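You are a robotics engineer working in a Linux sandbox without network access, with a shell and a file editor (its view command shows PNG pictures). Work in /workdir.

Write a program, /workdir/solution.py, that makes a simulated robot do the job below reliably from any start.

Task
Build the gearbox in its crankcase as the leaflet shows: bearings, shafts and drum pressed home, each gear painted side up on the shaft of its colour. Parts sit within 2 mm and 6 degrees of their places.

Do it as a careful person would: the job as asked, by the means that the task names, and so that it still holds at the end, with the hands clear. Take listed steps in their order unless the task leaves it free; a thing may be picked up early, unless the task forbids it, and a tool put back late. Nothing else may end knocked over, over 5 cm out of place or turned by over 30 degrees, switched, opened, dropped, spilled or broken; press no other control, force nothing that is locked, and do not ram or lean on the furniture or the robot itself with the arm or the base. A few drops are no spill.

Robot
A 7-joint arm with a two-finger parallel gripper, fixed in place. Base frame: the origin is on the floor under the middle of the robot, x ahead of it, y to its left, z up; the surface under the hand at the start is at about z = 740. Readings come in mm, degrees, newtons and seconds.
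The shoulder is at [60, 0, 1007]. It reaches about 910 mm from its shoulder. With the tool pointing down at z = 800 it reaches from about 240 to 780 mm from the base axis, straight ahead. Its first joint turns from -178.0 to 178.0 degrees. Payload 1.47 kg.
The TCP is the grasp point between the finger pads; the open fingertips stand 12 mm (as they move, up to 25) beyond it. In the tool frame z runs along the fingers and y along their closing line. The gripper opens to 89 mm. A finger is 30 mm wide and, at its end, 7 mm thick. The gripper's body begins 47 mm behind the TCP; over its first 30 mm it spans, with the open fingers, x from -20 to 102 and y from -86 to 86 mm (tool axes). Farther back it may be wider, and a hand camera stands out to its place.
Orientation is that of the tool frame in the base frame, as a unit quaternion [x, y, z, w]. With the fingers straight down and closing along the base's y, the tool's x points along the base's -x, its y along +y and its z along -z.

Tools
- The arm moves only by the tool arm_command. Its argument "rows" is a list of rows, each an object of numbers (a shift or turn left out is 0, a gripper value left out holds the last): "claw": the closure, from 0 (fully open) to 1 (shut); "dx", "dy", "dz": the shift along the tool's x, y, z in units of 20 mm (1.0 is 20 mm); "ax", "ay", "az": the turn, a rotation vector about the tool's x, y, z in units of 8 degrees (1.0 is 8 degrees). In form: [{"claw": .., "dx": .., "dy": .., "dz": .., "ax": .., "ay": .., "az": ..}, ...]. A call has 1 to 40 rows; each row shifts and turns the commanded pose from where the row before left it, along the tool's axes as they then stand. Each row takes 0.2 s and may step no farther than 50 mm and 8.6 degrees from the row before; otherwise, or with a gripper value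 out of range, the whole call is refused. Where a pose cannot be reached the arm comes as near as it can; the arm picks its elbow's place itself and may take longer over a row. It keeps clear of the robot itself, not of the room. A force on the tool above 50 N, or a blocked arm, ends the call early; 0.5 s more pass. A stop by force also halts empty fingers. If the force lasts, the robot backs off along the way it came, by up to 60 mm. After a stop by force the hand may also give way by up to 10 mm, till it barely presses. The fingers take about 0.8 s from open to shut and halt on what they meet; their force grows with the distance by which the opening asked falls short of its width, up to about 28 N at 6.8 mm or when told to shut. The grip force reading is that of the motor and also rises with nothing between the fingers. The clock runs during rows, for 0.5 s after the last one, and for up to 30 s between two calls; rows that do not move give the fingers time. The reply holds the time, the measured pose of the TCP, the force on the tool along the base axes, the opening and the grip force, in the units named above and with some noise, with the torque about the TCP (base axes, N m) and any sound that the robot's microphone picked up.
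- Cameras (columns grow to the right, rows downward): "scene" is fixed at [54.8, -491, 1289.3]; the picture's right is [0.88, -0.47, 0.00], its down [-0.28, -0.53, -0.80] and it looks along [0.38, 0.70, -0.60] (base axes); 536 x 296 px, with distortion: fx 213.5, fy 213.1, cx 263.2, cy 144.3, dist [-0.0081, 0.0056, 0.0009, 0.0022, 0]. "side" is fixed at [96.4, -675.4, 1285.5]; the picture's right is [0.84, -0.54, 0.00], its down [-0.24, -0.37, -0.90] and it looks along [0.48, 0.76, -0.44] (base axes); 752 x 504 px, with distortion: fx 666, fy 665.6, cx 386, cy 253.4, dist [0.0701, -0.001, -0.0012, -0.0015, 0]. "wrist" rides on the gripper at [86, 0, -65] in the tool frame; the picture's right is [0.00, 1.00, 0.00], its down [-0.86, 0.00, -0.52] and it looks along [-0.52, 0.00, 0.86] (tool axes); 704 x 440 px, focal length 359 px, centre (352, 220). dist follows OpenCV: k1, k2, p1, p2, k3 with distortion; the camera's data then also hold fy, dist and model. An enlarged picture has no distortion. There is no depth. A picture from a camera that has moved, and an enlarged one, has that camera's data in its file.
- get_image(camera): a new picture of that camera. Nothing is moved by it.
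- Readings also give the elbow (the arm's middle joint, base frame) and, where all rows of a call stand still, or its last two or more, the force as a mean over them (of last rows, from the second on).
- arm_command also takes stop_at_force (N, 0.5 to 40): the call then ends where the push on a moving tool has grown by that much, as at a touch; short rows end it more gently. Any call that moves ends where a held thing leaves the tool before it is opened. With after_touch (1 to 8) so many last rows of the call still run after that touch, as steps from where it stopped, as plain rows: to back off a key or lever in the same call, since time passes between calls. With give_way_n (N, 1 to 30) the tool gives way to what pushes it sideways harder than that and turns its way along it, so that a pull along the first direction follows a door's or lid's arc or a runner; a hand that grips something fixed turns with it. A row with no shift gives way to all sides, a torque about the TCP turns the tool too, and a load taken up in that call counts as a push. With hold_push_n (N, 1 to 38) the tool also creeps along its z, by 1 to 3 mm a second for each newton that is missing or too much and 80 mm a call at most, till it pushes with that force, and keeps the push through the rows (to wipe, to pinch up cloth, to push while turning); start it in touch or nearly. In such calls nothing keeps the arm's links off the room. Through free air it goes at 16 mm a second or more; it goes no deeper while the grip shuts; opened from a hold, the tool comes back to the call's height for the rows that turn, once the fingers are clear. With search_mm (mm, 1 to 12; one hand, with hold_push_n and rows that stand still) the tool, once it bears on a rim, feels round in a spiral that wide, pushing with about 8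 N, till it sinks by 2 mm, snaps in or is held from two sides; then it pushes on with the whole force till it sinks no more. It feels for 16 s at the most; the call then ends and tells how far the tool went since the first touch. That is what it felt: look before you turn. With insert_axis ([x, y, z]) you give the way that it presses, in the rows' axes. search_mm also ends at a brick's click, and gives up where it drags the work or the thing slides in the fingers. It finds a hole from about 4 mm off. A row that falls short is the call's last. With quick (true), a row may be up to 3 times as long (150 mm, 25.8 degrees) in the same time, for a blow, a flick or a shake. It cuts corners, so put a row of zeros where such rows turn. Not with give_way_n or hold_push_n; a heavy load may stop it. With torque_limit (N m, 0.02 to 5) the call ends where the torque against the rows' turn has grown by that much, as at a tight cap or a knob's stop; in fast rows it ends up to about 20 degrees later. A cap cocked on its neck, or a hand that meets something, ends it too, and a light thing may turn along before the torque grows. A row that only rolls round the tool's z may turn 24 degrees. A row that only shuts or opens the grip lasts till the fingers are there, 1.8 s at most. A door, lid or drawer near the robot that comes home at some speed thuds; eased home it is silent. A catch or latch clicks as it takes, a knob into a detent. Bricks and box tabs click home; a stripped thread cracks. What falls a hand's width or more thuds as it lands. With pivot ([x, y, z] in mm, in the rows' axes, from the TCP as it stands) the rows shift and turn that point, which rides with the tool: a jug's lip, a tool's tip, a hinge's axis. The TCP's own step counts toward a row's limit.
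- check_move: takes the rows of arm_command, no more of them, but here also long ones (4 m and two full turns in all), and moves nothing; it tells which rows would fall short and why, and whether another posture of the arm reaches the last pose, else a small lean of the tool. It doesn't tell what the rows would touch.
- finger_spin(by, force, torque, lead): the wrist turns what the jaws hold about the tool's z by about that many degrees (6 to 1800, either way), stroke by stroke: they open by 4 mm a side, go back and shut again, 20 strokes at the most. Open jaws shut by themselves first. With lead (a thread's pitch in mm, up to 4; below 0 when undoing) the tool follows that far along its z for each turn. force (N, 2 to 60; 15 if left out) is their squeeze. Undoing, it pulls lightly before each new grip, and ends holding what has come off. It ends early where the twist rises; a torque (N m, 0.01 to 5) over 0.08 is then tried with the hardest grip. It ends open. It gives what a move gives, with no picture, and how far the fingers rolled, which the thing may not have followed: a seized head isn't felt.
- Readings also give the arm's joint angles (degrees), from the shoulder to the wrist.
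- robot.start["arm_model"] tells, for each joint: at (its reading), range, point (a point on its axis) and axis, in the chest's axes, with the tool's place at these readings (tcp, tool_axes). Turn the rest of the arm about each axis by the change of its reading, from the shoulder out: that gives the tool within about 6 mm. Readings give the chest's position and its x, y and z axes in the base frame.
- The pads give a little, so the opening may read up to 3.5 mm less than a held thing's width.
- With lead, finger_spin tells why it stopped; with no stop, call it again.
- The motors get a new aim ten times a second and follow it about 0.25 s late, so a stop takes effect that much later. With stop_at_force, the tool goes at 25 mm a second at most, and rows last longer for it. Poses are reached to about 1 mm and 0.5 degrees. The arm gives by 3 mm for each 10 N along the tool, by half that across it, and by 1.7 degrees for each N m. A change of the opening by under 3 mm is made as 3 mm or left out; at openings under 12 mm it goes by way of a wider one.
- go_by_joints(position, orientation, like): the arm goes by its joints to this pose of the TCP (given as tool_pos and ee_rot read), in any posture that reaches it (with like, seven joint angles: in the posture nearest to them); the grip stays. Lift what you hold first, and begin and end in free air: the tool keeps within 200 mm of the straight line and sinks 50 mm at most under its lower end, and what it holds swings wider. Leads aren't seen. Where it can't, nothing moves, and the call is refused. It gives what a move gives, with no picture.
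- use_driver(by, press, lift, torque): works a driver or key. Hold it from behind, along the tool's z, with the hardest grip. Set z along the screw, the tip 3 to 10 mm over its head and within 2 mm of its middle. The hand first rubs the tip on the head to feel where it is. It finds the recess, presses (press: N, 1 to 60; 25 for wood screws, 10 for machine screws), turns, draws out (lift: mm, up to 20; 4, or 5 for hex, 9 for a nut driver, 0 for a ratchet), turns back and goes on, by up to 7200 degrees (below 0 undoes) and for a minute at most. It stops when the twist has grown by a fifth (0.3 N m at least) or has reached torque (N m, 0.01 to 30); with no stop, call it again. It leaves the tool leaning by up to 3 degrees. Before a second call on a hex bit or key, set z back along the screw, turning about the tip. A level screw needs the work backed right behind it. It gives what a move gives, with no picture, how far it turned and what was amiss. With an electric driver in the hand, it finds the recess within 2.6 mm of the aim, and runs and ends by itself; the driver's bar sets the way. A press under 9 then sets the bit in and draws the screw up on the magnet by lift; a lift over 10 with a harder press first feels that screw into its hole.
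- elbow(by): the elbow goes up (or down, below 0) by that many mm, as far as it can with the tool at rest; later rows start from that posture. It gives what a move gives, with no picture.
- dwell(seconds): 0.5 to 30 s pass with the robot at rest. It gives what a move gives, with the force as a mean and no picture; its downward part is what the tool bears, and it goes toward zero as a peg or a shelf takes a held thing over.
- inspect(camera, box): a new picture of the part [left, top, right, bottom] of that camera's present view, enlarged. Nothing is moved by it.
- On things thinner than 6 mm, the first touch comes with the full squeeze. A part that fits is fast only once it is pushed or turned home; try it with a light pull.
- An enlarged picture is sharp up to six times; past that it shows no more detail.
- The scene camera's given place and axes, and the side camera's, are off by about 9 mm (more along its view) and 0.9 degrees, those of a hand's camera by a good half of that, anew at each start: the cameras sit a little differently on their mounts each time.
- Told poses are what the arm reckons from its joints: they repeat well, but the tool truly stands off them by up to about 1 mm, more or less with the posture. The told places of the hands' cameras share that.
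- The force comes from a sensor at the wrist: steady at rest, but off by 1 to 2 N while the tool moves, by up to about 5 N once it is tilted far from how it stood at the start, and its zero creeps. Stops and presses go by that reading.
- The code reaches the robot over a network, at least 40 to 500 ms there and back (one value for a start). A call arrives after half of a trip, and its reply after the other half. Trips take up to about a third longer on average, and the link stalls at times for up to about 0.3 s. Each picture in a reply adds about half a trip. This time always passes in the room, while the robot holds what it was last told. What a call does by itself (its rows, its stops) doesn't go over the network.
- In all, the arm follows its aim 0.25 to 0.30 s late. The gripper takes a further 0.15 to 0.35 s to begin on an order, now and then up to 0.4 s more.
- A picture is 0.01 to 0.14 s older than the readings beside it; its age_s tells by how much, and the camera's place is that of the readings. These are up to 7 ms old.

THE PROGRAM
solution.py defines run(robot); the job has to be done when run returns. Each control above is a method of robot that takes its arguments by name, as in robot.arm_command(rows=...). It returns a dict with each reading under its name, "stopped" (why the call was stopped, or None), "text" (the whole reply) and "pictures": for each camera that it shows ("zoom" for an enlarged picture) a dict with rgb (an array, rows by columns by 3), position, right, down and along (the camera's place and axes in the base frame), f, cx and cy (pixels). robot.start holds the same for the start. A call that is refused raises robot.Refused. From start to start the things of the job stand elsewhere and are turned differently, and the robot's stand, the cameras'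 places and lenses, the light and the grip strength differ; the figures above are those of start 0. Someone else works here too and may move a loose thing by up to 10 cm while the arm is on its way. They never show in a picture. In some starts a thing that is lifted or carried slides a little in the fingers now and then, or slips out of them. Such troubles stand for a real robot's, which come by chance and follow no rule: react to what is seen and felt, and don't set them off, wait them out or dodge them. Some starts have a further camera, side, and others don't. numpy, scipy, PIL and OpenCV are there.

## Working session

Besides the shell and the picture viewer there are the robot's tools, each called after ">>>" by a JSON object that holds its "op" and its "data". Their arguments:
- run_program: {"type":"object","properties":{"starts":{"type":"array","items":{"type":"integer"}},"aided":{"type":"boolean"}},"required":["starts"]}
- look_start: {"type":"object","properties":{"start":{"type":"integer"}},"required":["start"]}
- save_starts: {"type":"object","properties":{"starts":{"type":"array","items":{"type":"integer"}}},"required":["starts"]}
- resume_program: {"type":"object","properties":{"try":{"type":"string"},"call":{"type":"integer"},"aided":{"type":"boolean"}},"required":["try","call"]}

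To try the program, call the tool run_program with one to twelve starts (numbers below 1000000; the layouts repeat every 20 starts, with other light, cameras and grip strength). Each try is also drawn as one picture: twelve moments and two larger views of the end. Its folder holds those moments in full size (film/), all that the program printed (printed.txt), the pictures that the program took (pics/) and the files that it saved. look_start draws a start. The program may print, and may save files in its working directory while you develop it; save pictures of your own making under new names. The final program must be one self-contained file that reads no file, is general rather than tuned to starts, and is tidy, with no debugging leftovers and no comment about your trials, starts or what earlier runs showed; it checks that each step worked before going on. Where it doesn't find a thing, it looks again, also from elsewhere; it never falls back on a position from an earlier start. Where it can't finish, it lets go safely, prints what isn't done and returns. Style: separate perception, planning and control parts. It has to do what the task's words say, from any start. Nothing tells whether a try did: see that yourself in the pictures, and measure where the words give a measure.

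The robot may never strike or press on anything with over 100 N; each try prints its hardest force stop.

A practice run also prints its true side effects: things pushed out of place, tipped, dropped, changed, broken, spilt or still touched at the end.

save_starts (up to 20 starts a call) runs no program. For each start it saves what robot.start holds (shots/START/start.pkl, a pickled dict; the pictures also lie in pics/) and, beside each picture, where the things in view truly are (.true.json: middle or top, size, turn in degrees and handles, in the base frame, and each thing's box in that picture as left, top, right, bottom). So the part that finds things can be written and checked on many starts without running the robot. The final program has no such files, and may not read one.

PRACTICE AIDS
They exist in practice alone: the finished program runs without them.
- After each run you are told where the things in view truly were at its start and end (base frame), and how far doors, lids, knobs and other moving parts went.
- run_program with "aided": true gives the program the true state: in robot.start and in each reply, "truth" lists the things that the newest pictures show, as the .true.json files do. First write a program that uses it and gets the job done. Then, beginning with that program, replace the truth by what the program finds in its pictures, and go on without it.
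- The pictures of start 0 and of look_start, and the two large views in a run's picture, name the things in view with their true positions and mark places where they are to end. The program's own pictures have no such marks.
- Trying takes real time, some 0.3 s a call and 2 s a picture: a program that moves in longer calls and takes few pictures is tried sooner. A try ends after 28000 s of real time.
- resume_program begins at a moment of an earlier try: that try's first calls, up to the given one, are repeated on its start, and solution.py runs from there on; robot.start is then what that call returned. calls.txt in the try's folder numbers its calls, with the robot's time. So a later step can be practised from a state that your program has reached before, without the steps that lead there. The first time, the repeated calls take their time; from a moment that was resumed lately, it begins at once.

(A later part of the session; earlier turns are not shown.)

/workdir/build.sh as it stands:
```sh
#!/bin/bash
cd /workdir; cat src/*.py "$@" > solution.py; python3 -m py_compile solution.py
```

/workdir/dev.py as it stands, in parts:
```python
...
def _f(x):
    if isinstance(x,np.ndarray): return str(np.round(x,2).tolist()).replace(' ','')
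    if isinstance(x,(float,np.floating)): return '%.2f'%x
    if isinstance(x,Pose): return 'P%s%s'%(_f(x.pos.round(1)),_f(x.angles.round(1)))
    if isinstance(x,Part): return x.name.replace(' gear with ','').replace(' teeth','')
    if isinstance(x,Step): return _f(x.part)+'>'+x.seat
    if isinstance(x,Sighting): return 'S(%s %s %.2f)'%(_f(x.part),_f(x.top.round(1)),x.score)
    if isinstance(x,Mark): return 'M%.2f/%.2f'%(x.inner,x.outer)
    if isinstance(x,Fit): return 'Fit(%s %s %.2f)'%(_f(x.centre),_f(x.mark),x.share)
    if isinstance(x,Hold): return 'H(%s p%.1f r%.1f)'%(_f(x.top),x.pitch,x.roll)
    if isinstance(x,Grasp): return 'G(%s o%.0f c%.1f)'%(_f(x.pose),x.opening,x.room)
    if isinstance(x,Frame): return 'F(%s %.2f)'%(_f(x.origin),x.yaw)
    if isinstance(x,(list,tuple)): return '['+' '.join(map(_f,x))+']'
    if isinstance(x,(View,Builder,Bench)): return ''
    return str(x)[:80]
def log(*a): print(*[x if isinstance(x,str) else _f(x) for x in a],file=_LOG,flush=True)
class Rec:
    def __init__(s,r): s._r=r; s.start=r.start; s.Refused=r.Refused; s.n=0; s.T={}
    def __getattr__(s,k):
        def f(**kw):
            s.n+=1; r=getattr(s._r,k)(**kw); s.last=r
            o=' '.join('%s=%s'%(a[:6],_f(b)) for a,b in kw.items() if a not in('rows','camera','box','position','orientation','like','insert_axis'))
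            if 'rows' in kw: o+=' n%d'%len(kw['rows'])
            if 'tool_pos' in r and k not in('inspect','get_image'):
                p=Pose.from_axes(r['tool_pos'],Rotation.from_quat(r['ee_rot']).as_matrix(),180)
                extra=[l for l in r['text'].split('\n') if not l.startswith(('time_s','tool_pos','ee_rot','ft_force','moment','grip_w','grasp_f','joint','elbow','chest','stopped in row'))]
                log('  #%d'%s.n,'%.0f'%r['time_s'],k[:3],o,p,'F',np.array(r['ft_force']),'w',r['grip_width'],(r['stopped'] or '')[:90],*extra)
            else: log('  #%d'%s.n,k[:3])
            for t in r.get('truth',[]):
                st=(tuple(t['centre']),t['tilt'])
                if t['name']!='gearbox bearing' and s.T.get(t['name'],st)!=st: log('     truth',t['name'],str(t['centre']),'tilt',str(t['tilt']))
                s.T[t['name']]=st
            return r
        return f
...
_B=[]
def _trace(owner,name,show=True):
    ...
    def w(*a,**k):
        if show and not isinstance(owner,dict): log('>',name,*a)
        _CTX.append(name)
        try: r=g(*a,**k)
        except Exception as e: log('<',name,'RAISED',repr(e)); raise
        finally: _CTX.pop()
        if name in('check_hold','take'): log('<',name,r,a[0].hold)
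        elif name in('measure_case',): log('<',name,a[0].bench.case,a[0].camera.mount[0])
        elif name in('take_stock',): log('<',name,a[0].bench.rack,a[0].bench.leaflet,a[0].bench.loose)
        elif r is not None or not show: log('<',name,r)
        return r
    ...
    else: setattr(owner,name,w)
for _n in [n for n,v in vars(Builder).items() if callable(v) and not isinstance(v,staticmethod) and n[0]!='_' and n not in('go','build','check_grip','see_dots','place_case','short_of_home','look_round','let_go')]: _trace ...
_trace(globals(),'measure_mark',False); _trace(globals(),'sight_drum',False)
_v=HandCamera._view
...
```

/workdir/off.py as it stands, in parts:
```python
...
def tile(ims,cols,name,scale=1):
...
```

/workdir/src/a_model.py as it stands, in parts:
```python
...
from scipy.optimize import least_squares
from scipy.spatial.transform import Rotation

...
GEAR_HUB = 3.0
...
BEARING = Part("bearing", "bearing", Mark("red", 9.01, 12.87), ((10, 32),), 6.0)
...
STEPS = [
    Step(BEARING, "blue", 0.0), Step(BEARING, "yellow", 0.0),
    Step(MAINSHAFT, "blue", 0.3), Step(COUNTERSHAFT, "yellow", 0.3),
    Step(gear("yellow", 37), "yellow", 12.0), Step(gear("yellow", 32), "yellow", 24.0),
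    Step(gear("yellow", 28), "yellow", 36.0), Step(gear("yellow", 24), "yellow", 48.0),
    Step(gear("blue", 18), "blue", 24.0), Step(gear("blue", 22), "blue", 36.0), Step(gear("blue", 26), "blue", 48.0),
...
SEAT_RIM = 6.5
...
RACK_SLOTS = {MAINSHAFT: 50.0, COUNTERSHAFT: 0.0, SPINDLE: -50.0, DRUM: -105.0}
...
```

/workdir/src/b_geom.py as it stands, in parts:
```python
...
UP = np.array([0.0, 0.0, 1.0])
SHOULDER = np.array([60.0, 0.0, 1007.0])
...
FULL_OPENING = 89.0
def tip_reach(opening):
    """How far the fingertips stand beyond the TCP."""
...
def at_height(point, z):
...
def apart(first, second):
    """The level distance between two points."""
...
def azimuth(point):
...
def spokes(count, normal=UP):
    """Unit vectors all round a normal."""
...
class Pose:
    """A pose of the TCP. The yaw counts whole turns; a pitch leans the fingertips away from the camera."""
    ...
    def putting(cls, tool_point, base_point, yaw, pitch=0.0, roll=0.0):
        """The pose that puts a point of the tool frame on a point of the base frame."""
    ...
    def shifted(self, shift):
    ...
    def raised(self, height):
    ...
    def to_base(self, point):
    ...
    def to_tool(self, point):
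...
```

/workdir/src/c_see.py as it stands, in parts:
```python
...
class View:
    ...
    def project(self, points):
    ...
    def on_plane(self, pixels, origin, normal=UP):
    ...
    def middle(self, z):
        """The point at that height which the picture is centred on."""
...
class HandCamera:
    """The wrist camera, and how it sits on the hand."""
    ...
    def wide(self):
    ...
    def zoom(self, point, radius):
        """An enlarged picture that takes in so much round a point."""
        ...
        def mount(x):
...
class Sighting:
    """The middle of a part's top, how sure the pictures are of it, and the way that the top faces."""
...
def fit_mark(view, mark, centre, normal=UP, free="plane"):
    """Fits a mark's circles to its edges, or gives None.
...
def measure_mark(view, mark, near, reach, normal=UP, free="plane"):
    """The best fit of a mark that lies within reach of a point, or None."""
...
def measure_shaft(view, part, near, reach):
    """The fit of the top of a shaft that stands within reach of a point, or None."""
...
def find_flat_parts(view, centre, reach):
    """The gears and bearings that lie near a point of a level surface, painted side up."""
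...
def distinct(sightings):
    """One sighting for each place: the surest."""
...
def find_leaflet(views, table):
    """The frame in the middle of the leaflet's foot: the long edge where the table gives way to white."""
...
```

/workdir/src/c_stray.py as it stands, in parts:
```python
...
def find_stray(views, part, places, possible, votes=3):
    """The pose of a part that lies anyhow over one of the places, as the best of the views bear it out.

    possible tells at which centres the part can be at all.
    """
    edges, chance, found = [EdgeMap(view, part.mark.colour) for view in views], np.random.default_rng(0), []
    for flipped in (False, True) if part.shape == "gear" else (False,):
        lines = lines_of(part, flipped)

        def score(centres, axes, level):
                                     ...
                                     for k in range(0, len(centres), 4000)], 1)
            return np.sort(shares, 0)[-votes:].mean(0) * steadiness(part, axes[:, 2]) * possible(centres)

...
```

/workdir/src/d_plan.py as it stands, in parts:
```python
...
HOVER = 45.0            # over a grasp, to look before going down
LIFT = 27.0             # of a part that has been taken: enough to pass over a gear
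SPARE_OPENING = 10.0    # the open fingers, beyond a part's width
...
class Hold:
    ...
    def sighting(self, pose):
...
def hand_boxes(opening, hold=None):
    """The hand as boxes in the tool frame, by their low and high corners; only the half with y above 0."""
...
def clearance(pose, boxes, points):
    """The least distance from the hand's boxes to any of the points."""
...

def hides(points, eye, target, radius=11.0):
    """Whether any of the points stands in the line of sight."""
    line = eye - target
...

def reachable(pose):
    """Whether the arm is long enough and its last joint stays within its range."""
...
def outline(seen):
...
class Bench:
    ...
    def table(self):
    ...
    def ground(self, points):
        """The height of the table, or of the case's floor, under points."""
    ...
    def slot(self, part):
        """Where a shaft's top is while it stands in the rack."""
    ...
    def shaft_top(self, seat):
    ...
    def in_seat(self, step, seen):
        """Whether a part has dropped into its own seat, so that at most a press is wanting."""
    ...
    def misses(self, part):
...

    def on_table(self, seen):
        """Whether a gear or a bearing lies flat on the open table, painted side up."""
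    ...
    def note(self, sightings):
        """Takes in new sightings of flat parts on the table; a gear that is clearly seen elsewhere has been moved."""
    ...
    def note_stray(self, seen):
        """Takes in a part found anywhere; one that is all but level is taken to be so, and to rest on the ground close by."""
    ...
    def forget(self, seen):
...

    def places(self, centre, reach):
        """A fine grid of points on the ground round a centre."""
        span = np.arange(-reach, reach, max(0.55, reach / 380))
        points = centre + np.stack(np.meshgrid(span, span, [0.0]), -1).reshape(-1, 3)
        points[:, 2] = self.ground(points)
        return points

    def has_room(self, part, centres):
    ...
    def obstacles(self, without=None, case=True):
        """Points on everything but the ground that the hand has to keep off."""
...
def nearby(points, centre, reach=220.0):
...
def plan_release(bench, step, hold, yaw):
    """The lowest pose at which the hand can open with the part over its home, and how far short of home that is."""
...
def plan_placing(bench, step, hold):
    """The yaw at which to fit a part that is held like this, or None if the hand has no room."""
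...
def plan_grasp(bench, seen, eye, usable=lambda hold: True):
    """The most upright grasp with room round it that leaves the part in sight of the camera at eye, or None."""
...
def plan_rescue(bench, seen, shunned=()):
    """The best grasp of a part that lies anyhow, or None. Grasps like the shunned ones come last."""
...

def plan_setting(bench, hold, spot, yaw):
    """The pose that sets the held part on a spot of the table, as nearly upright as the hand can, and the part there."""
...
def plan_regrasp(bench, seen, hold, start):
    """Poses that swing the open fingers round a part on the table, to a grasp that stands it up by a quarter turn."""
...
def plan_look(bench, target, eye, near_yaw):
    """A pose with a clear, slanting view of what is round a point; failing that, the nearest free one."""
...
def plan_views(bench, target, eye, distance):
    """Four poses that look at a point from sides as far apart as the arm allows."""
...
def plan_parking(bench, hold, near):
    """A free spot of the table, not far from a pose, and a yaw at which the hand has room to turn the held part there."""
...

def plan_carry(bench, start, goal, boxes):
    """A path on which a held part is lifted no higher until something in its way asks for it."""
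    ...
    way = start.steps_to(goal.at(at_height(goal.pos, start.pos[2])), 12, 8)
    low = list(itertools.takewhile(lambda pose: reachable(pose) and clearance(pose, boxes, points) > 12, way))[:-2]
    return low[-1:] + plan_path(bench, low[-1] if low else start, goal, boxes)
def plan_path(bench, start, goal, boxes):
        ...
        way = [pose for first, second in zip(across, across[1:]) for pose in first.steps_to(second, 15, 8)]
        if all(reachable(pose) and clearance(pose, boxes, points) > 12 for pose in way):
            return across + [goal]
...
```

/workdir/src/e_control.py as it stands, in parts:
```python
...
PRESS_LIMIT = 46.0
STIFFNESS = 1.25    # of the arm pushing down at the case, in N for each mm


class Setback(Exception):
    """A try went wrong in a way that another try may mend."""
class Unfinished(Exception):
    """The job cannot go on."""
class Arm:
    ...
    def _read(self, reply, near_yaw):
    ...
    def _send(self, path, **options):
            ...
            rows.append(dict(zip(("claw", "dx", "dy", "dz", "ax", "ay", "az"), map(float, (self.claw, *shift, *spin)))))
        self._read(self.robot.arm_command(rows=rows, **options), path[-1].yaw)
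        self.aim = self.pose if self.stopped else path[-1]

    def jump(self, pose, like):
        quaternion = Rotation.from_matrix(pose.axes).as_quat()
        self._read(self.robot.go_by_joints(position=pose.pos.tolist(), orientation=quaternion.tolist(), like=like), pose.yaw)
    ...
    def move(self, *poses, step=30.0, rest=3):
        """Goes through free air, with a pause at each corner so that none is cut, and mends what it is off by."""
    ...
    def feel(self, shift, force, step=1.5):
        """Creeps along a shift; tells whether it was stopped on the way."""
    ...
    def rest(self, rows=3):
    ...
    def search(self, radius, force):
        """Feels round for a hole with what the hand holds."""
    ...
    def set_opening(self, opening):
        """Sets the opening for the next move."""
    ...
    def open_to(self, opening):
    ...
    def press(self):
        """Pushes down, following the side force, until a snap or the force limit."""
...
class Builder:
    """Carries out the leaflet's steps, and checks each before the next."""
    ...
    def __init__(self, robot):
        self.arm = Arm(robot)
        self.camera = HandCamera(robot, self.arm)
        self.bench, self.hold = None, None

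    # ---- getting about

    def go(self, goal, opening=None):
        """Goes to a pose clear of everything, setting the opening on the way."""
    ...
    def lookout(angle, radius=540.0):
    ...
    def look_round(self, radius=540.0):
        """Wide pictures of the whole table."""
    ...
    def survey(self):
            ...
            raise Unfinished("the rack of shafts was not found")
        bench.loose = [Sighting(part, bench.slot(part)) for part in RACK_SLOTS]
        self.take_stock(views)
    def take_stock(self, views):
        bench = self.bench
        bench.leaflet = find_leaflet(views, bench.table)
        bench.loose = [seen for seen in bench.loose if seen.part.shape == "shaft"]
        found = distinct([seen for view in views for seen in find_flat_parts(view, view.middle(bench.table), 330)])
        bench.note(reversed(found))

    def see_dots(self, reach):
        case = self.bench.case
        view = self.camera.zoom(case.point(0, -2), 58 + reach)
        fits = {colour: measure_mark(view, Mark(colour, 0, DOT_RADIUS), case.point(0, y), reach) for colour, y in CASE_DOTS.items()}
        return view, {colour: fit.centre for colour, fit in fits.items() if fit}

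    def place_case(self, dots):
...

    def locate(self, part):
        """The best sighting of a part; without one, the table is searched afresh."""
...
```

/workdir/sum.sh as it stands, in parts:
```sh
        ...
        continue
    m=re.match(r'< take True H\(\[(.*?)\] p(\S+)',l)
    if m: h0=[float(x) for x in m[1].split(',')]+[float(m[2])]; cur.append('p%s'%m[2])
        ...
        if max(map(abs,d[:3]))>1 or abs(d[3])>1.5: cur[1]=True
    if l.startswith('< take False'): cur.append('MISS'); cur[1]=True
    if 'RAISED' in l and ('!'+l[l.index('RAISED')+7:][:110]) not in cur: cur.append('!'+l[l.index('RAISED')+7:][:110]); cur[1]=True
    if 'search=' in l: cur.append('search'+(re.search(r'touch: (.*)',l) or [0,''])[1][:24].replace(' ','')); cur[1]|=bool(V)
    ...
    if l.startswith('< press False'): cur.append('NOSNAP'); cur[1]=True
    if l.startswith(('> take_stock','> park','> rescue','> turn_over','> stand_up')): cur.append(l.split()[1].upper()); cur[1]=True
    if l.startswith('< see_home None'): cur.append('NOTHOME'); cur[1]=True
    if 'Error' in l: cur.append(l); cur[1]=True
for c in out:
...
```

```bash
cd /workdir && python3 - <<'E'
import re
p='src/e_control.py'; s=open(p).read()

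s=s.replace('''STIFFNESS = 1.25    # of the arm pushing down at the case, in N for each mm
''','''STIFFNESS = 1.25    # of the arm pushing down at the case, in N for each mm
GOES = 16           # at one step, before the job is given up
''')

s=s.replace('''        self.camera = HandCamera(robot, self.arm)
        self.bench, self.hold = None, None
''','''        self.camera = HandCamera(robot, self.arm)
        self.bench, self.hold, self.tried = None, None, []
        self.trust = 0      # how often the held part may yet be offered up before it is taken afresh
''')

s=s.replace('''        self._read(self.robot.arm_command(rows=rows, **options), path[-1].yaw)
''','''        try:
            self._read(self.robot.arm_command(rows=rows, **options), path[-1].yaw)
        except self.robot.Refused as refusal:
            raise Setback(f"a move was refused: {refusal}") from refusal
''')

a=s.index("        bench.loose = [Sighting(part, bench.slot(part)) for part in RACK_SLOTS]")
b=s.index("    def see_dots(")
s=s[:a]+'''        bench.leaflet = find_leaflet(views, bench.table)
        bench.loose = [Sighting(part, bench.slot(part)) for part in RACK_SLOTS]
        self.take_stock(views)

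    def take_stock(self, views):
        """Notes afresh which gears and bearings lie on the table."""
        bench = self.bench
        bench.loose = [seen for seen in bench.loose if not bench.on_table(seen)]
        bench.note(reversed(distinct([seen for view in views for seen in find_flat_parts(view, view.middle(bench.table), 330)])))

'''+s[b:]

a=s.index("    def locate(self, part):")
s=s[:a]+'''    def locate(self, step):
        """The part to use for a step; any of its kind that is missing is searched for first."""
        if self.bench.misses(step.part):
            self.hunt(step)
        seen = self.bench.choose(step)
        if seen is None:
            raise Unfinished(f"the {step.part.name} was not found")
        return seen

    def hunt(self, step):
        """Searches round where a part was last seen, and then over the whole table."""
        bench, part, found = self.bench, step.part, []
        if part in bench.last_seen:
            if part.shape == "gear" and apart(bench.last_seen[part], bench.home(step)) < 25 and self.see_home(step) is not None:
                return bench.loose.append(Sighting(part, bench.home(step)))
            found.append(self.examine(step, bench.last_seen[part], 130))
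        for radius in (540, 470, 600):
            if any(seen.score > SURE[part.shape] for seen in found):
                break
            self.go(self.lookout(azimuth(self.arm.pose.pos), radius))
            views = self.look_round(radius)
            self.take_stock(views)
            if not bench.misses(part):
                return None
            places = bench.places(step, at_height(SHOULDER + [radius, 0, 0], 0), 520)
            found.append(self.examine(step, find_stray(views, part, places, bench.has_room, votes=2).centre, 60))
        best = max(found, key=lambda seen: seen.score)
        return bench.note_stray(best) if best.score > SURE[part.shape] - 0.15 else None

    def examine(self, step, centre, reach):
        """The likeliest pose of a step's part near a point, from pictures taken all round it."""
        bench, views = self.bench, []
        centre = at_height(centre, bench.table)
        for pose in plan_views(bench, centre + 25 * UP, self.camera.mount[0], 230):
            self.go(pose, FULL_OPENING)
            views.append(self.camera.wide())
        if not views:
            return Sighting(step.part, centre, 0.0)
        others = distinct([seen for view in views for seen in find_flat_parts(view, centre, 130)])
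        bench.note([seen for seen in others if seen.part != step.part and seen.score > 0.8])
        return find_stray(views, step.part, bench.places(step, centre, reach), bench.has_room)

    def look_closely(self, seen):
        """Measures a part from just above it, and notes what lies round it. Gives the fit of its mark, or None."""
        bench, part = self.bench, seen.part
        if part.shape == "shaft":
            return measure_shaft(self.camera.zoom(seen.top, part.girth / 2 + 8), part, seen.top, 6)
        around = find_flat_parts(self.camera.wide(), at_height(seen.top, bench.table), 150)
        bench.note([other for other in around if apart(other.top, seen.top) > 15])
        view = self.camera.zoom(seen.top, part.girth / 2 + 10)
        here = find_flat_parts(view, at_height(seen.top, bench.table), 10)
        if here and here[0].part == part:
            return measure_mark(view, part.mark, here[0].top, 3)
        bench.forget(seen)
        bench.note([other for other in around + here if apart(other.top, seen.top) <= 15 and other.score > 0.8][-1:])
        return None

    # ---- taking a part and setting it down

    def pick_up(self, step, seen):
        """Takes a part, if it can be done, in a way that lets the hand fit it."""
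        def usable(hold):
            return plan_placing(bench, step, hold) is not None

        bench, eye, grasp = self.bench, self.camera.mount[0], None
        if bench.on_table(seen) or seen.upright and seen.part.shape == "shaft":
            grasp = plan_grasp(bench, seen, eye, usable) or plan_grasp(bench, seen, eye)
        return self.take(seen, grasp) if grasp else self.rescue(seen)

    def take(self, seen, grasp):
        """Takes an upright part, lined up by a close look at it."""
        bench = self.bench
        self.go(grasp.pose.raised(HOVER), max(grasp.opening, 45))
        fit = self.look_closely(seen)
        if fit is None:
            bench.forget(seen)
            raise Setback(f"the {seen.part.name} is no longer where it was seen")
        pose, seen.top = grasp.pose.shifted(fit.centre - seen.top), fit.centre
        if clearance(pose, hand_boxes(grasp.opening), bench.obstacles(without=seen)) < min(grasp.room - 1.5, 3.0):
            raise Setback(f"there is less room round the {seen.part.name} than it seemed")
        self.grip(seen, replace(grasp, pose=pose, hold=replace(grasp.hold, mark=fit.mark)), seen.part.neck + 8, 2)
        self.trust = 2

    def rescue(self, seen):
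        """Takes a part that has fallen; where the fingers have no room, it is drawn into the open instead."""
        grasp = plan_rescue(self.bench, seen, self.tried)
        if grasp is None:
            return self.drag(seen)
        self.tried.append(grasp.pose)
        self.go(grasp.pose.raised(HOVER), grasp.opening)
        return self.grip(seen, grasp, 28, 6)

    def drag(self, seen):
        arm, (touch, shift) = self.arm, plan_drag(self.bench, seen)
        if touch is None:
            raise Unfinished(f"there is no room to take the {seen.part.name}")
        self.go(touch.raised(20), 0)
        self.bench.forget(seen)
        arm.feel(-24 * UP, 4, step=1.0)
        arm.feel(shift, 12, step=3)
        arm.move(arm.aim.raised(30))

    def grip(self, seen, grasp, height, slack):
        """Comes down from that height over a grasp to within slack of it, shuts the fingers and lifts."""
        arm, pose, name = self.arm, grasp.pose, seen.part.name
        self.bench.forget(seen)
        arm.set_opening(grasp.opening)
        arm.move(pose.raised(height))
        if arm.feel(pose.pos - arm.aim.pos, 6, step=4) and arm.pose.pos[2] > pose.pos[2] + slack:
            raise Setback(f"the fingers did not get down round the {name}")
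        arm.open_to(0)
        hold = replace(grasp.hold, top=arm.pose.to_tool(seen.top) * [1, 0, 1])
        if abs(arm.opening - hold.width + 0.7) > 2.2 or arm.feel(LIFT * UP, 15, step=4) and arm.force[2] < -8:
            arm.open_to(max(grasp.opening, arm.opening + 4))
            raise Setback(f"the {name} did not come up in the fingers")
        self.hold, self.trust = hold, 0
        self.check_grip()

    def holds(self):
        return self.hold is not None and abs(self.arm.opening - self.hold.width) < 4

    def check_grip(self):
        if not self.holds():
            raise Setback(f"the {self.hold.part.name} left the fingers")

    def check_hold(self):
        """Looks at the part in the fingers, and takes any slide into account."""
        self.check_grip()
        hold = self.hold
        view = self.camera.zoom(self.arm.pose.to_base(hold.top), hold.mark.outer + 9)
        top, axis = view.hand.to_base(hold.top), view.hand.axes @ hold.axis
        fit = measure_mark(view, hold.mark, top, 9, axis, free="place")
        if fit is None:
            raise Setback(f"the {hold.part.name} cannot be made out in the fingers")
        centre = fit.centre
        if abs((centre - top) @ axis) < 1.0:
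            centre = view.on_plane(view.project(centre), top, axis)
        self.hold = replace(hold, top=view.hand.to_tool(centre))

    def park(self):
        """Stands the held part on a free spot of the table, by quarter turns where the hand cannot do it at once."""
        arm, bench = self.arm, self.bench
        spot, yaw = plan_parking(bench, self.hold, arm.aim)
        while True:
            hold = self.hold
            pose, seen = plan_setting(bench, hold, spot, yaw)
            self.go(pose.raised(hold.part.neck + 4))
            arm.feel(-(hold.part.neck + 5) * UP, 3, step=1.0)
            self.check_grip()
            if not hold.quarters:
                break
            self.let_go(6, rise=False)
            swing, grasp = plan_regrasp(bench, seen, hold, arm.aim)
            arm.move(*swing, rest=0)
            self.grip(seen, grasp, 4, 4)
        self.let_go()
        bench.note_stray(seen)

    def let_go(self, spare=SPARE_OPENING, rise=True):
        """Opens the fingers, and lifts them clear of the part."""
        arm, hold, self.hold = self.arm, self.hold, None
        seen = hold.sighting(arm.pose)
        self.bench.last_seen[hold.part] = seen.centre
        arm.open_to(hold.width + spare)
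        if rise:
            arm.move(arm.aim.raised(max(seen.top[2] + 15 - lowest(arm.aim, hand_boxes(arm.opening)), 15)))

    # ---- fitting a part

    def hover_over(self, step, yaw, height):
        """Brings the held part to that height over its home, lined up by a fresh look at it."""
        top = self.bench.home(step) + height * UP
        self.go(self.hold.pose(top, yaw).raised(4))
        self.check_hold()
        self.arm.move(self.hold.pose(top, yaw))

    def short_of_home(self, step):
        self.check_grip()
        return self.arm.pose.to_base(self.hold.top)[2] - self.bench.home(step)[2]

    def fit_bearing(self, step, yaw):
        self.hover_over(step, yaw, SEAT_RIM + 5)
        self.arm.feel(-(SEAT_RIM + 5) * UP, 6, step=1.0)
        if self.short_of_home(step) > SEAT_RIM - 1.5:
            self.arm.search(4, 10)
        self.let_go()

    def fit_shaft(self, step, yaw):
        self.hover_over(step, yaw, BEARING.height + 6)
        self.arm.feel(-(BEARING.height + 8) * UP, 6, step=1.0)
        if self.short_of_home(step) > 5:
            self.arm.search(6, 10)
        if self.short_of_home(step) > 5:
            raise Setback(f"the {step.part.name} did not go into its seat")
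        self.arm.press()
        self.let_go()

    def fit_gear(self, step, yaw):
        arm = self.arm
        shaft = self.bench.shaft_top(step.seat)[2] - (self.bench.home(step)[2] - step.part.height)
        self.hover_over(step, yaw, shaft + 5)
        release = plan_release(self.bench, step, self.hold, yaw)[0]
        for _ in range(4):
            if not arm.feel((release.pos[2] - arm.aim.pos[2]) * UP, 8, step=3) or arm.pose.pos[2] < release.pos[2] + 2:
                break
            self.check_grip()
            arm.search(3, 8)
        if self.short_of_home(step) > shaft - 6:
            raise Setback(f"the {step.part.name} did not go onto its shaft")
        self.let_go(7)

    def press_on_top(self, step):
        """Presses a part that stands in its seat with the nearly shut fingertips; tells whether it snapped home."""
        arm, opening = self.arm, 8 if step.part.shape == "bearing" else 0
        touch = Pose.putting([0, 0, tip_reach(opening)], self.bench.home(step), self.bench.case.yaw + 90)
        self.go(touch.raised(14), opening)
        if not arm.feel(-19 * UP, 4, step=1.0) or arm.pose.pos[2] > touch.pos[2] + SEAT_RIM - 1.5:
            raise Setback(f"the {step.part.name} is not felt in its seat")
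        arm.press()
        arm.move(touch.raised(25))
        return arm.snapped

    def see_home(self, step):
        """Where a fitted part's top is seen, or None if it is not at its home."""
        home = self.bench.home(step)
        if step.part.shape == "gear":
            self.go(plan_look(self.bench, home, self.camera.mount[0], self.arm.aim.yaw) or self.arm.aim)
        view = self.camera.zoom(home, step.part.girth / 2 + 8)
        fit = fit_mark(view, step.part.mark, home) if step.part.shape == "gear" else measure_shaft(view, step.part, home, 3)
        return fit.centre if fit and fit.share > 0.25 and apart(fit.centre, home) < 1.6 else None

    def finish(self, step, seen_in_seat=False):
        """Presses a part home unless it has snapped, and counts it as fitted once that is heard and seen."""
        bench, seen = self.bench, Sighting(step.part, self.bench.home(step))
        bench.loose.append(seen)
        try:
            fast = step.part.shape == "gear" or self.arm.snapped or self.press_on_top(step) or self.press_on_top(step)
            top = self.see_home(step)
        finally:
            bench.forget(seen)
        if not seen_in_seat and (top is None or not fast):
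            raise Setback(f"the {step.part.name} is not seen to be home")
        bench.fitted[step] = seen if top is None else replace(seen, top=top)

    # ---- the job

    def advance(self, step):
        """Does the next thing that a step needs, from wherever its part is now."""
        self.arm.snapped = False
        if self.hold is None:
            seen = self.locate(step)
            if self.bench.in_seat(step, seen):
                self.bench.forget(seen)
                return self.finish(step, seen_in_seat=True)
            return self.pick_up(step, seen)
        yaw = plan_placing(self.bench, step, self.hold) if self.trust else None
        if yaw is None:
            return self.park()
        self.trust -= 1
        {"bearing": self.fit_bearing, "shaft": self.fit_shaft, "gear": self.fit_gear}[step.part.shape](step, yaw)
        return self.finish(step)

    def recover(self):
        """Gets the hand clear after a setback; fingers that have lost their part may have shut on something else."""
        self.arm.aim = self.arm.pose
        self.arm.rest(4)
        if self.hold and not self.holds():
            self.let_go(7, rise=False)
        self.arm.feel(LIFT * UP, 25, step=4)

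    def carry_out(self, step):
        self.tried = []
        for _ in range(GOES):
            try:
                self.advance(step)
            except Setback as setback:
                print(f"Trying again: {setback}.")
                self.recover()
            if step in self.bench.fitted:
                return
        raise Unfinished(f"the {step.part.name} could not be fitted")

    def withdraw(self):
        """Sets down what the hand still holds, and takes the hand clear of the work."""
        for _ in range(3):
            try:
                if self.hold:
                    self.park()
                return self.go(self.lookout(0, 420), FULL_OPENING)
            except Setback:
                self.recover()
        return print("The hand could not be taken clear.")

    def build(self):
        try:
            self.survey()
            for step in STEPS:
                self.carry_out(step)
            print("The gearbox is built.")
        except (Unfinished, Setback) as reason:
            left = [step.part.name for step in STEPS if not self.bench or step not in self.bench.fitted]
            print(f"Stopped: {reason}. Not fitted: {', '.join(left)}.")
        if self.bench:
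            self.withdraw()


def run(robot):
    Builder(robot).build()
'''
open(p,'w').write(s)

p='src/c_stray.py'; s=open(p).read()
s='SURE = {"bearing": 0.85, "gear": 0.62, "shaft": 0.68}     # scores of find_stray that leave no doubt\n\n\n'+s
s=s.replace("* possible(centres)","* possible(part, centres)").replace("possible tells at which centres the part can be at all.","possible(part, centres) tells where the part can be at all.")
open(p,'w').write(s)

p='src/d_plan.py'; s=open(p).read()
s=s.replace('''def hides(''','''def lowest(pose, boxes):
    """The height of the lowest corner of the hand's boxes."""
    up = pose.axes[2] * [1, -np.sign(pose.axes[2, 1]), 1]
    return pose.pos[2] + float((boxes * up).min(1).sum(1).min())


def hides(''',1)
s=s.replace('''    def on_table(self, seen):''','''    def choose(self, step):
        """The loose part to use for a step, or None: first one in its seat, then one astray, last one in another seat."""
        def rank(seen):
            seats = [other for other in STEPS if other.part == seen.part and self.in_seat(other, seen)]
            return step not in seats, bool(seats), self.on_table(seen), -seen.score

        return min((seen for seen in self.loose if seen.part == step.part), key=rank, default=None)

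    def on_table(self, seen):''',1)
s=s.replace('''    def places(self, centre, reach):
        """A fine grid of points on the ground round a centre."""
        span = np.arange(-reach, reach, max(0.55, reach / 380))
        points = centre + np.stack(np.meshgrid(span, span, [0.0]), -1).reshape(-1, 3)
        points[:, 2] = self.ground(points)
        return points
''','''    def places(self, step, centre, reach):
        """Points on which a step's part may have landed: a fine grid round a centre, and its own seat."""
        span = np.arange(-reach, reach, max(0.55, reach / 380))
        points = centre + np.stack(np.meshgrid(span, span, [0.0]), -1).reshape(-1, 3)
        points[:, 2] = self.ground(points)
        for seen in self.loose + list(self.fitted.values()):
            if seen.part.shape != "shaft":
                under = np.hypot(*(points - seen.top)[:, :2].T) < seen.part.girth / 2
                points[under, 2] = np.maximum(points[under, 2], seen.top[2] - GEAR_HUB)
        return np.concatenate([points, np.tile(self.home(step) - step.part.height * UP, (200, 1))])
''',1)
s=s.replace('''def plan_setting(''','''def plan_drag(bench, seen):
    """Where the shut fingertips can bear on a part that is hemmed in, and the shift that draws it into the open."""
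    points, body = nearby(bench.obstacles(without=seen), seen.centre), outline(seen)
    tree = KDTree(points)
    way = max(spokes(16), key=lambda way: sum(tree.query(body + far * way)[0].min() for far in (4, 10, 20, 30)))
    crest = at_height(seen.centre, body[np.hypot(*(body - seen.centre)[:, :2].T) < 16, 2].max())
    poses = [Pose.putting([np.clip(pitch, -13, 13), 0, tip_reach(0)], crest, yaw, pitch)
             for pitch in (0, -15, 15, -30, 30) for yaw in range(-60, 420, 10)]
    rooms = [min(clearance(pose, hand_boxes(0), points), 5) * reachable(pose) * reachable(pose.raised(30)) for pose in poses]
    return poses[int(np.argmax(rooms))] if max(rooms) > 0.6 else None, 50 * way


def plan_setting(''',1)
s=s.replace('''def plan_carry(''','''def passes(bench, pose, boxes, points):
    return reachable(pose) and lowest(pose, boxes) > bench.table + 6 and clearance(pose, boxes, points) > 12


def plan_carry(''',1)
s=s.replace("lambda pose: reachable(pose) and clearance(pose, boxes, points) > 12, way)","lambda pose: passes(bench, pose, boxes, points), way)")
s=s.replace("if all(reachable(pose) and clearance(pose, boxes, points) > 12 for pose in way):","if all(passes(bench, pose, boxes, points) for pose in way):")
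open(p,'w').write(s)
p='src/a_model.py'; s=open(p).read()
s=s.replace("from scipy.spatial.transform","from scipy.spatial import KDTree\nfrom scipy.spatial.transform")
open(p,'w').write(s)

p='dev.py'; s=open(p).read()
s=s.replace("'H(%s p%.1f r%.1f)'%(_f(x.top),x.pitch,x.roll)","'H(%s p%.1f q%d)'%(_f(x.top),x.pitch,x.quarters)")
s=s.replace("'S(%s %s %.2f)'%(_f(x.part),_f(x.top.round(1)),x.score)","'S(%s %s %.2f%s)'%(_f(x.part),_f(x.centre.round(1)),x.score,'' if x.upright else ' ax'+_f(x.axis))")
s=s.replace("if name in('check_hold','take')","if name in('check_hold','grip')")
s=s.replace("'look_round','let_go')","'look_round','let_go','holds','advance','pick_up')")
s=s.replace("_trace(globals(),'sight_drum',False)","_trace(globals(),'sight_drum',False); _trace(globals(),'find_stray',False)")
s=s.replace("r=getattr(s._r,k)(**kw); s.last=r","r=_CALL(s,k,kw); s.last=r")
s=s.replace("class Rec:","def _CALL(s,k,kw): return getattr(s._r,k)(**kw)\nclass Rec:")
open(p,'w').write(s)

s=open('sum.sh').read()
s=s.replace(r"< take True H",r"< grip None H").replace("    if l.startswith('< take False'): cur.append('MISS'); cur[1]=True\n","")
s=s.replace("('> take_stock','> park','> rescue','> turn_over','> stand_up')","('> take_stock','> park','> rescue','> drag','> hunt')")
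s=s.replace("    if 'Error' in l: cur.append(l)","""    m=re.match(r'< examine S\\(.*?(\\[.*)\\)',l)
    if m: cur.append('X'+re.sub(r'(\\d\\d+)\\.\\d',r'\\1',m[1]))
    if l.startswith('INJECT'): cur.append('INJ')
    if 'Error' in l: cur.append(l)""")
s=s.replace("""    if 'RAISED' in l and ('!'+l[l.index('RAISED')+7:][:110]) not in cur: cur.append('!'+l[l.index('RAISED')+7:][:110]); cur[1]=True""",
"""    if 'RAISED' in l:
        e='!'+re.sub(r"Setback\\(.|a move ended early: |the |fingers|gear with \\d+ teeth|.\\)$",'',l[l.index('RAISED')+7:])[:50]
        if cur[-1]!=e: cur.append(e); cur[1]=True""")
open('sum.sh','w').write(s)
E
cat > slip.py <<'E'


# ---- dev: injected drops
_S=dict(rng=None,t=None,hold=None,now=0,n=0)
_P={'bearing':0.45,'shaft':0.45,'gear':0.25}
def _CALL(s,k,kw):
    b=_B[0] if _B else None
    if _S['rng'] is None: _S['rng']=np.random.default_rng(int(s.start['pictures']['wrist']['rgb'].sum()))
    rng=_S['rng']
    if not(b and b.hold): _S['hold']=None; _S['t']=None
    elif _S['hold'] is None:
        _S['hold']=1; _S['t']=_S['now']+rng.uniform(0,6.5) if b.trust and rng.random()<_P[b.hold.part.shape] else None
    if k=='arm_command' and _S['t'] is not None and 'search_mm' not in kw and _S['t']<_S['now']+0.2*len(kw['rows'])+0.5:
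        rows=kw['rows']; j=int(np.clip((_S['t']-_S['now'])/0.2,0,len(rows)-1)); _S['t']=None
        c=1-min(b.hold.width+14,89)/89
        rows=rows[:j]+[dict(r,claw=c) for r in (rows[j:]+[{}]*3)[:3]]
        log('INJECT'); r1=s._r.arm_command(**dict(kw,rows=rows[:40]))
        r=dict(s._r.arm_command(rows=[dict(claw=1.0)]*3)); r['stopped']='the held thing left the tool'
    else: r=getattr(s._r,k)(**kw)
    _S['now']=r.get('time_s',_S['now'])
    return r
E
./build.sh dev.py slip.py && grep -h -A1 "grasp_f\|stop_a=15" runs/012_*/log.txt | grep "stop_a=15" | grep -v "w [0-9.]* $" | cut -c1-220 | head; grep -h "left the tool" runs/012_*/log.txt | grep "#" | cut -c1-230 | head -8
```

```text
  #217 476 arm stop_a=15 n6 P[666.2,212.1,779.4][90.2,-0.1,-0.2] F [-0.1,-0.2,-0.4] w 30.80 stopped in row 6: the held thing left the tool; the commanded pose is now the measured one
  #174 380 arm  n18 P[488.3,174.8,890.7][90.3,0.3,-0.0] F [0.1,-0.2,0.3] w 17.60 stopped in row 3: the held thing left the tool; the commanded pose is now the measured one
  #66 124 arm  n18 P[621.6,4.1,845.3][90.0,0.1,0.1] F [-0.1,-0.2,-0.4] w 0.00 stopped in row 11: the held thing left the tool; the commanded pose is now the measured on
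  #41 78 arm  n20 P[635.3,75.1,830.0][89.8,0.2,0.0] F [0.0,0.2,0.3] w 0.00 stopped in row 19: the held thing left the tool; the commanded pose is now the measured on mean force: [0.29, 0.1, 0.13]
  #80 150 arm  n4 P[632.3,37.5,820.2][90.2,-0.1,-0.9] F [0.2,-0.2,1.8] w 8.10 stopped in row 1: the held thing left the tool; the commanded pose is now the measured one
  #255 532 arm  n19 P[666.0,-125.1,904.5][89.8,-0.1,0.2] F [0.2,-0.2,-0.4] w 19.20 stopped in row 4: the held thing left the tool; the commanded pose is now the measured one
  #140 309 arm  n3 P[767.1,352.5,813.0][42.1,20.0,-0.0] F [-0.5,-0.4,-0.1] w 36.70 stopped in row 3: the held thing left the tool; the commanded pose is now the measured one
  #180 398 arm  n18 P[462.7,118.0,921.5][90.1,0.2,0.1] F [0.2,0.1,0.0] w 35.50 stopped in row 6: the held thing left the tool; the commanded pose is now the measured one heard: thud
  #217 476 arm stop_a=15 n6 P[666.2,212.1,779.4][90.2,-0.1,-0.2] F [-0.1,-0.2,-0.4] w 30.80 stopped in row 6: the held thing left the tool; the commanded pose is now the measured one
```

```bash
cd /workdir && sed -i 's/ or arm.feel(LIFT \* UP, 15, step=4) and arm.force\[2\] < -8:/ or arm.feel(LIFT * UP, 15, step=4):/' src/e_control.py && ./build.sh dev.py slip.py; nproc
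```

```text
2
```

>>> {"op": "run_program", "data": {"starts": [100,101,102,107]}}

```text
start 100: the program ran to its end; ended at 11255 s after 4602 calls; force stops 0; side effects: none; picture: runs/015_start100/film.png
truly, at the start (base frame, mm): biggest yellow-ringed gear middle [729.0, 323.0, 746.0], turned -121.0 degrees; big yellow-ringed gear middle [517.0, 132.0, 746.0], turned -128.0 degrees; small yellow-ringed gear middle [585.0, 210.0, 746.0], turned -95.0 degrees; smallest yellow-ringed gear middle [510.0, 366.0, 746.0], turned -124.0 degrees; small blue-ringed gear middle [609.0, -93.0, 746.0], turned -81.0 degrees; medium blue-ringed gear middle [538.0, 280.0, 746.0], turned -55.0 degrees; big blue-ringed gear middle [532.0, -48.0, 746.0], turned -76.0 degrees; red-ringed gear middle [676.0, -320.0, 746.0], turned -88.0 degrees; gearbox bearing middle [686.0, -114.0, 745.0], turned -112.0 degrees; gearbox bearing middle [452.0, -139.0, 745.0], turned -71.0 degrees; mainshaft middle [740.0, -140.0, 793.0], turned -90.0 degrees; countershaft middle [740.0, -190.0, 787.0], turned -90.0 degrees; kick-start spindle middle [740.0, -240.0, 778.0], turned -90.0 degrees; shift drum middle [740.0, -295.0, 782.0], turned -90.0 degrees
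truly, at the end (base frame, mm): biggest yellow-ringed gear middle [635.0, 37.0, 803.0], turned -74.0 degrees; big yellow-ringed gear middle [635.0, 37.0, 815.0], turned -165.0 degrees; small yellow-ringed gear middle [635.0, 38.0, 827.0], turned 43.0 degrees; smallest yellow-ringed gear middle [635.0, 37.0, 839.0], turned -124.0 degrees; small blue-ringed gear middle [635.0, 75.0, 815.0], turned -79.0 degrees; medium blue-ringed gear middle [635.0, 75.0, 827.0], turned -55.0 degrees; big blue-ringed gear middle [635.0, 75.0, 839.0], turned -40.0 degrees; red-ringed gear middle [676.0, -320.0, 746.0], turned -88.0 degrees; gearbox bearing middle [635.0, 75.0, 790.0], turned 9.0 degrees; gearbox bearing middle [635.0, 37.0, 790.0], turned -72.0 degrees; mainshaft middle [635.0, 75.0, 834.0], turned -90.0 degrees; countershaft middle [635.0, 37.0, 828.0], turned -108.0 degrees; kick-start spindle middle [493.0, 10.0, 748.0], turned 64.0 degrees; shift drum middle [740.0, -295.0, 782.0], turned -90.0 degrees
Trying again: a move ended early: the held thing left the tool.
Trying again: the countershaft cannot be made out in the fingers.
Trying again: the countershaft did not go into its seat.
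Trying again: the countershaft did not go into its seat.
Trying again: the countershaft is no longer where it was seen.
Trying again: a move ended early: the held thing left the tool.
Trying again: the blue gear with 26 teeth left the fingers.
Trying again: a move ended early: the held thing left the tool.
Trying again: the kick-start spindle cannot be made out in the fingers.
Trying again: a move ended early: the held thing left the tool.
Trying again: a move ended early: the held thing left the tool.
Trying again: the kick-start spindle did not come up in the fingers.
Trying again: a move ended early: the held thing left the tool.
Stopped: the kick-start spindle could not be fitted. Not fitted: kick-start spindle, red gear with 20 teeth, shift drum.

start 101: the program ran to its end; ended at 786 s after 378 calls; force stops 0; side effects: none; picture: runs/015_start101/film.png
truly, at the start (base frame, mm): biggest yellow-ringed gear middle [690.0, 370.0, 746.0], turned -70.0 degrees; big yellow-ringed gear middle [538.0, 172.0, 746.0], turned -69.0 degrees; small yellow-ringed gear middle [681.0, 265.0, 746.0], turned -81.0 degrees; smallest yellow-ringed gear middle [571.0, 387.0, 746.0], turned -97.0 degrees; small blue-ringed gear middle [636.0, -168.0, 746.0], turned -77.0 degrees; medium blue-ringed gear middle [528.0, 327.0, 746.0], turned -110.0 degrees; big blue-ringed gear middle [656.0, -99.0, 746.0], turned -108.0 degrees; red-ringed gear middle [526.0, -192.0, 746.0], turned -105.0 degrees; gearbox bearing middle [526.0, -116.0, 745.0], turned -59.0 degrees; gearbox bearing middle [605.0, -233.0, 745.0], turned -97.0 degrees; mainshaft middle [740.0, -140.0, 793.0], turned -90.0 degrees; countershaft middle [740.0, -190.0, 787.0], turned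 -90.0 degrees; kick-start spindle middle [740.0, -240.0, 778.0], turned -90.0 degrees; shift drum middle [740.0, -295.0, 782.0], turned -90.0 degrees
truly, at the end (base frame, mm): biggest yellow-ringed gear middle [635.0, 37.0, 803.0], turned -45.0 degrees; big yellow-ringed gear middle [635.0, 37.0, 815.0], turned -86.0 degrees; small yellow-ringed gear middle [635.0, 37.0, 827.0], turned -81.0 degrees; smallest yellow-ringed gear middle [635.0, 38.0, 839.0], turned -98.0 degrees; small blue-ringed gear middle [635.0, 75.0, 815.0], turned -79.0 degrees; medium blue-ringed gear middle [635.0, 75.0, 827.0], turned -109.0 degrees; big blue-ringed gear middle [635.0, 75.0, 839.0], turned -106.0 degrees; red-ringed gear middle [635.0, -6.0, 803.0], turned -105.0 degrees; gearbox bearing middle [635.0, 37.0, 790.0], turned -59.0 degrees; gearbox bearing middle [635.0, 75.0, 790.0], turned -98.0 degrees; mainshaft middle [635.0, 75.0, 834.0], turned -90.0 degrees; countershaft middle [635.0, 37.0, 828.0], turned -139.0 degrees; kick-start spindle middle [635.0, -6.0, 819.0], turned -164.0 degrees; shift drum middle [643.0, 121.0, 823.0], turned -116.0 degrees
Trying again: a move ended early: the held thing left the tool.
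Trying again: a move ended early: the held thing left the tool.
Trying again: a move ended early: the held thing left the tool.
The gearbox is built.

start 102: the program ran to its end; ended at 1270 s after 572 calls; force stops 0; side effects: none; picture: runs/015_start102/film.png
truly, at the start (base frame, mm): biggest yellow-ringed gear middle [768.0, 351.0, 746.0], turned -85.0 degrees; big yellow-ringed gear middle [459.0, 119.0, 746.0], turned -63.0 degrees; small yellow-ringed gear middle [667.0, 211.0, 746.0], turned -90.0 degrees; smallest yellow-ringed gear middle [530.0, 287.0, 746.0], turned -100.0 degrees; small blue-ringed gear middle [582.0, -134.0, 746.0], turned -84.0 degrees; medium blue-ringed gear middle [666.0, 293.0, 746.0], turned -74.0 degrees; big blue-ringed gear middle [657.0, -102.0, 746.0], turned -93.0 degrees; red-ringed gear middle [546.0, -282.0, 746.0], turned -73.0 degrees; gearbox bearing middle [518.0, -147.0, 745.0], turned -111.0 degrees; gearbox bearing middle [478.0, -80.0, 745.0], turned -62.0 degrees; mainshaft middle [740.0, -140.0, 793.0], turned -90.0 degrees; countershaft middle [740.0, -190.0, 787.0], turned -90.0 degrees; kick-start spindle middle [740.0, -240.0, 778.0], turned -90.0 degrees; shift drum middle [740.0, -295.0, 782.0], turned -90.0 degrees
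truly, at the end (base frame, mm): biggest yellow-ringed gear middle [635.0, 37.0, 803.0], turned -48.0 degrees; big yellow-ringed gear middle [635.0, 38.0, 815.0], turned -66.0 degrees; small yellow-ringed gear middle [635.0, 37.0, 827.0], turned -89.0 degrees; smallest yellow-ringed gear middle [635.0, 38.0, 839.0], turned -99.0 degrees; small blue-ringed gear middle [635.0, 75.0, 815.0], turned -82.0 degrees; medium blue-ringed gear middle [635.0, 75.0, 827.0], turned -75.0 degrees; big blue-ringed gear middle [635.0, 75.0, 839.0], turned -94.0 degrees; red-ringed gear middle [635.0, -6.0, 803.0], turned -74.0 degrees; gearbox bearing middle [635.0, 75.0, 790.0], turned -108.0 degrees; gearbox bearing middle [635.0, 37.0, 790.0], turned -53.0 degrees; mainshaft middle [635.0, 75.0, 834.0], turned -90.0 degrees; countershaft middle [635.0, 37.0, 828.0], turned -102.0 degrees; kick-start spindle middle [635.0, -6.0, 819.0], turned 165.0 degrees; shift drum middle [643.0, 121.0, 823.0], turned -125.0 degrees; leaflet middle [872.0, -43.0, 873.0], turned -89.0 degrees
Trying again: a move ended early: the held thing left the tool.
Trying again: a move ended early: the held thing left the tool.
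Trying again: a move ended early: the held thing left the tool.
Trying again: a move ended early: stopped in row 6: the held thing left the tool; the commanded pose is now the measured one.
Trying again: a move ended early: the held thing left the tool.
Trying again: the kick-start spindle cannot be made out in the fingers.
Trying again: a move ended early: stopped in row 12: the held thing left the tool; the commanded pose is now the measured one.
Trying again: a move ended early: the held thing left the tool.
Trying again: the kick-start spindle did not come up in the fingers.
The gearbox is built.

start 107: the program ran to its end; ended at 715 s after 304 calls; force stops 0; side effects: none; picture: runs/015_start107/film.png
truly, at the start (base frame, mm): biggest yellow-ringed gear middle [672.0, 332.0, 746.0], turned -94.0 degrees; big yellow-ringed gear middle [499.0, 117.0, 746.0], turned -52.0 degrees; small yellow-ringed gear middle [620.0, 250.0, 746.0], turned -86.0 degrees; smallest yellow-ringed gear middle [472.0, 407.0, 746.0], turned -87.0 degrees; small blue-ringed gear middle [560.0, -116.0, 746.0], turned -110.0 degrees; medium blue-ringed gear middle [601.0, 349.0, 746.0], turned -63.0 degrees; big blue-ringed gear middle [666.0, -104.0, 746.0], turned -111.0 degrees; red-ringed gear middle [533.0, -202.0, 746.0], turned -59.0 degrees; gearbox bearing middle [521.0, -51.0, 745.0], turned -119.0 degrees; gearbox bearing middle [607.0, -170.0, 745.0], turned -82.0 degrees; mainshaft middle [740.0, -140.0, 793.0], turned -90.0 degrees; countershaft middle [740.0, -190.0, 787.0], turned -90.0 degrees; kick-start spindle middle [740.0, -240.0, 778.0], turned -90.0 degrees; shift drum middle [740.0, -295.0, 782.0], turned -90.0 degrees
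truly, at the end (base frame, mm): biggest yellow-ringed gear middle [672.0, 332.0, 746.0], turned -94.0 degrees; big yellow-ringed gear middle [499.0, 117.0, 746.0], turned -52.0 degrees; small yellow-ringed gear middle [620.0, 250.0, 746.0], turned -86.0 degrees; smallest yellow-ringed gear middle [472.0, 407.0, 746.0], turned -87.0 degrees; small blue-ringed gear middle [560.0, -116.0, 746.0], turned -110.0 degrees; medium blue-ringed gear middle [601.0, 349.0, 746.0], turned -63.0 degrees; big blue-ringed gear middle [666.0, -104.0, 746.0], turned -111.0 degrees; red-ringed gear middle [533.0, -202.0, 746.0], turned -59.0 degrees; gearbox bearing middle [635.0, 37.0, 790.0], turned -126.0 degrees; gearbox bearing middle [635.0, 75.0, 790.0], turned -79.0 degrees; mainshaft middle [432.0, -80.0, 789.0], turned -85.0 degrees; countershaft middle [740.0, -190.0, 787.0], turned -90.0 degrees; kick-start spindle middle [740.0, -240.0, 778.0], turned -90.0 degrees; shift drum middle [740.0, -295.0, 782.0], turned -90.0 degrees
Trying again: the bearing left the fingers.
Trying again: a move ended early: the held thing left the tool.
Trying again: the fingers did not get down round the bearing.
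Trying again: a move ended early: the held thing left the tool.
Trying again: the mainshaft did not come up in the fingers.
Trying again: a move ended early: stopped in row 4: the held thing left the tool; the commanded pose is now the measured one.
Trying again: a move ended early: the held thing left the tool.
Trying again: the mainshaft cannot be made out in the fingers.
Trying again: a move ended early: the held thing left the tool.
Stopped: the mainshaft could not be fitted. Not fitted: mainshaft, countershaft, yellow gear with 37 teeth, yellow gear with 32 teeth, yellow gear with 28 teeth, yellow gear with 24 teeth, blue gear with 18 teeth, blue gear with 22 teeth, blue gear with 26 teeth, kick-start spindle, red gear with 20 teeth, shift drum.
```

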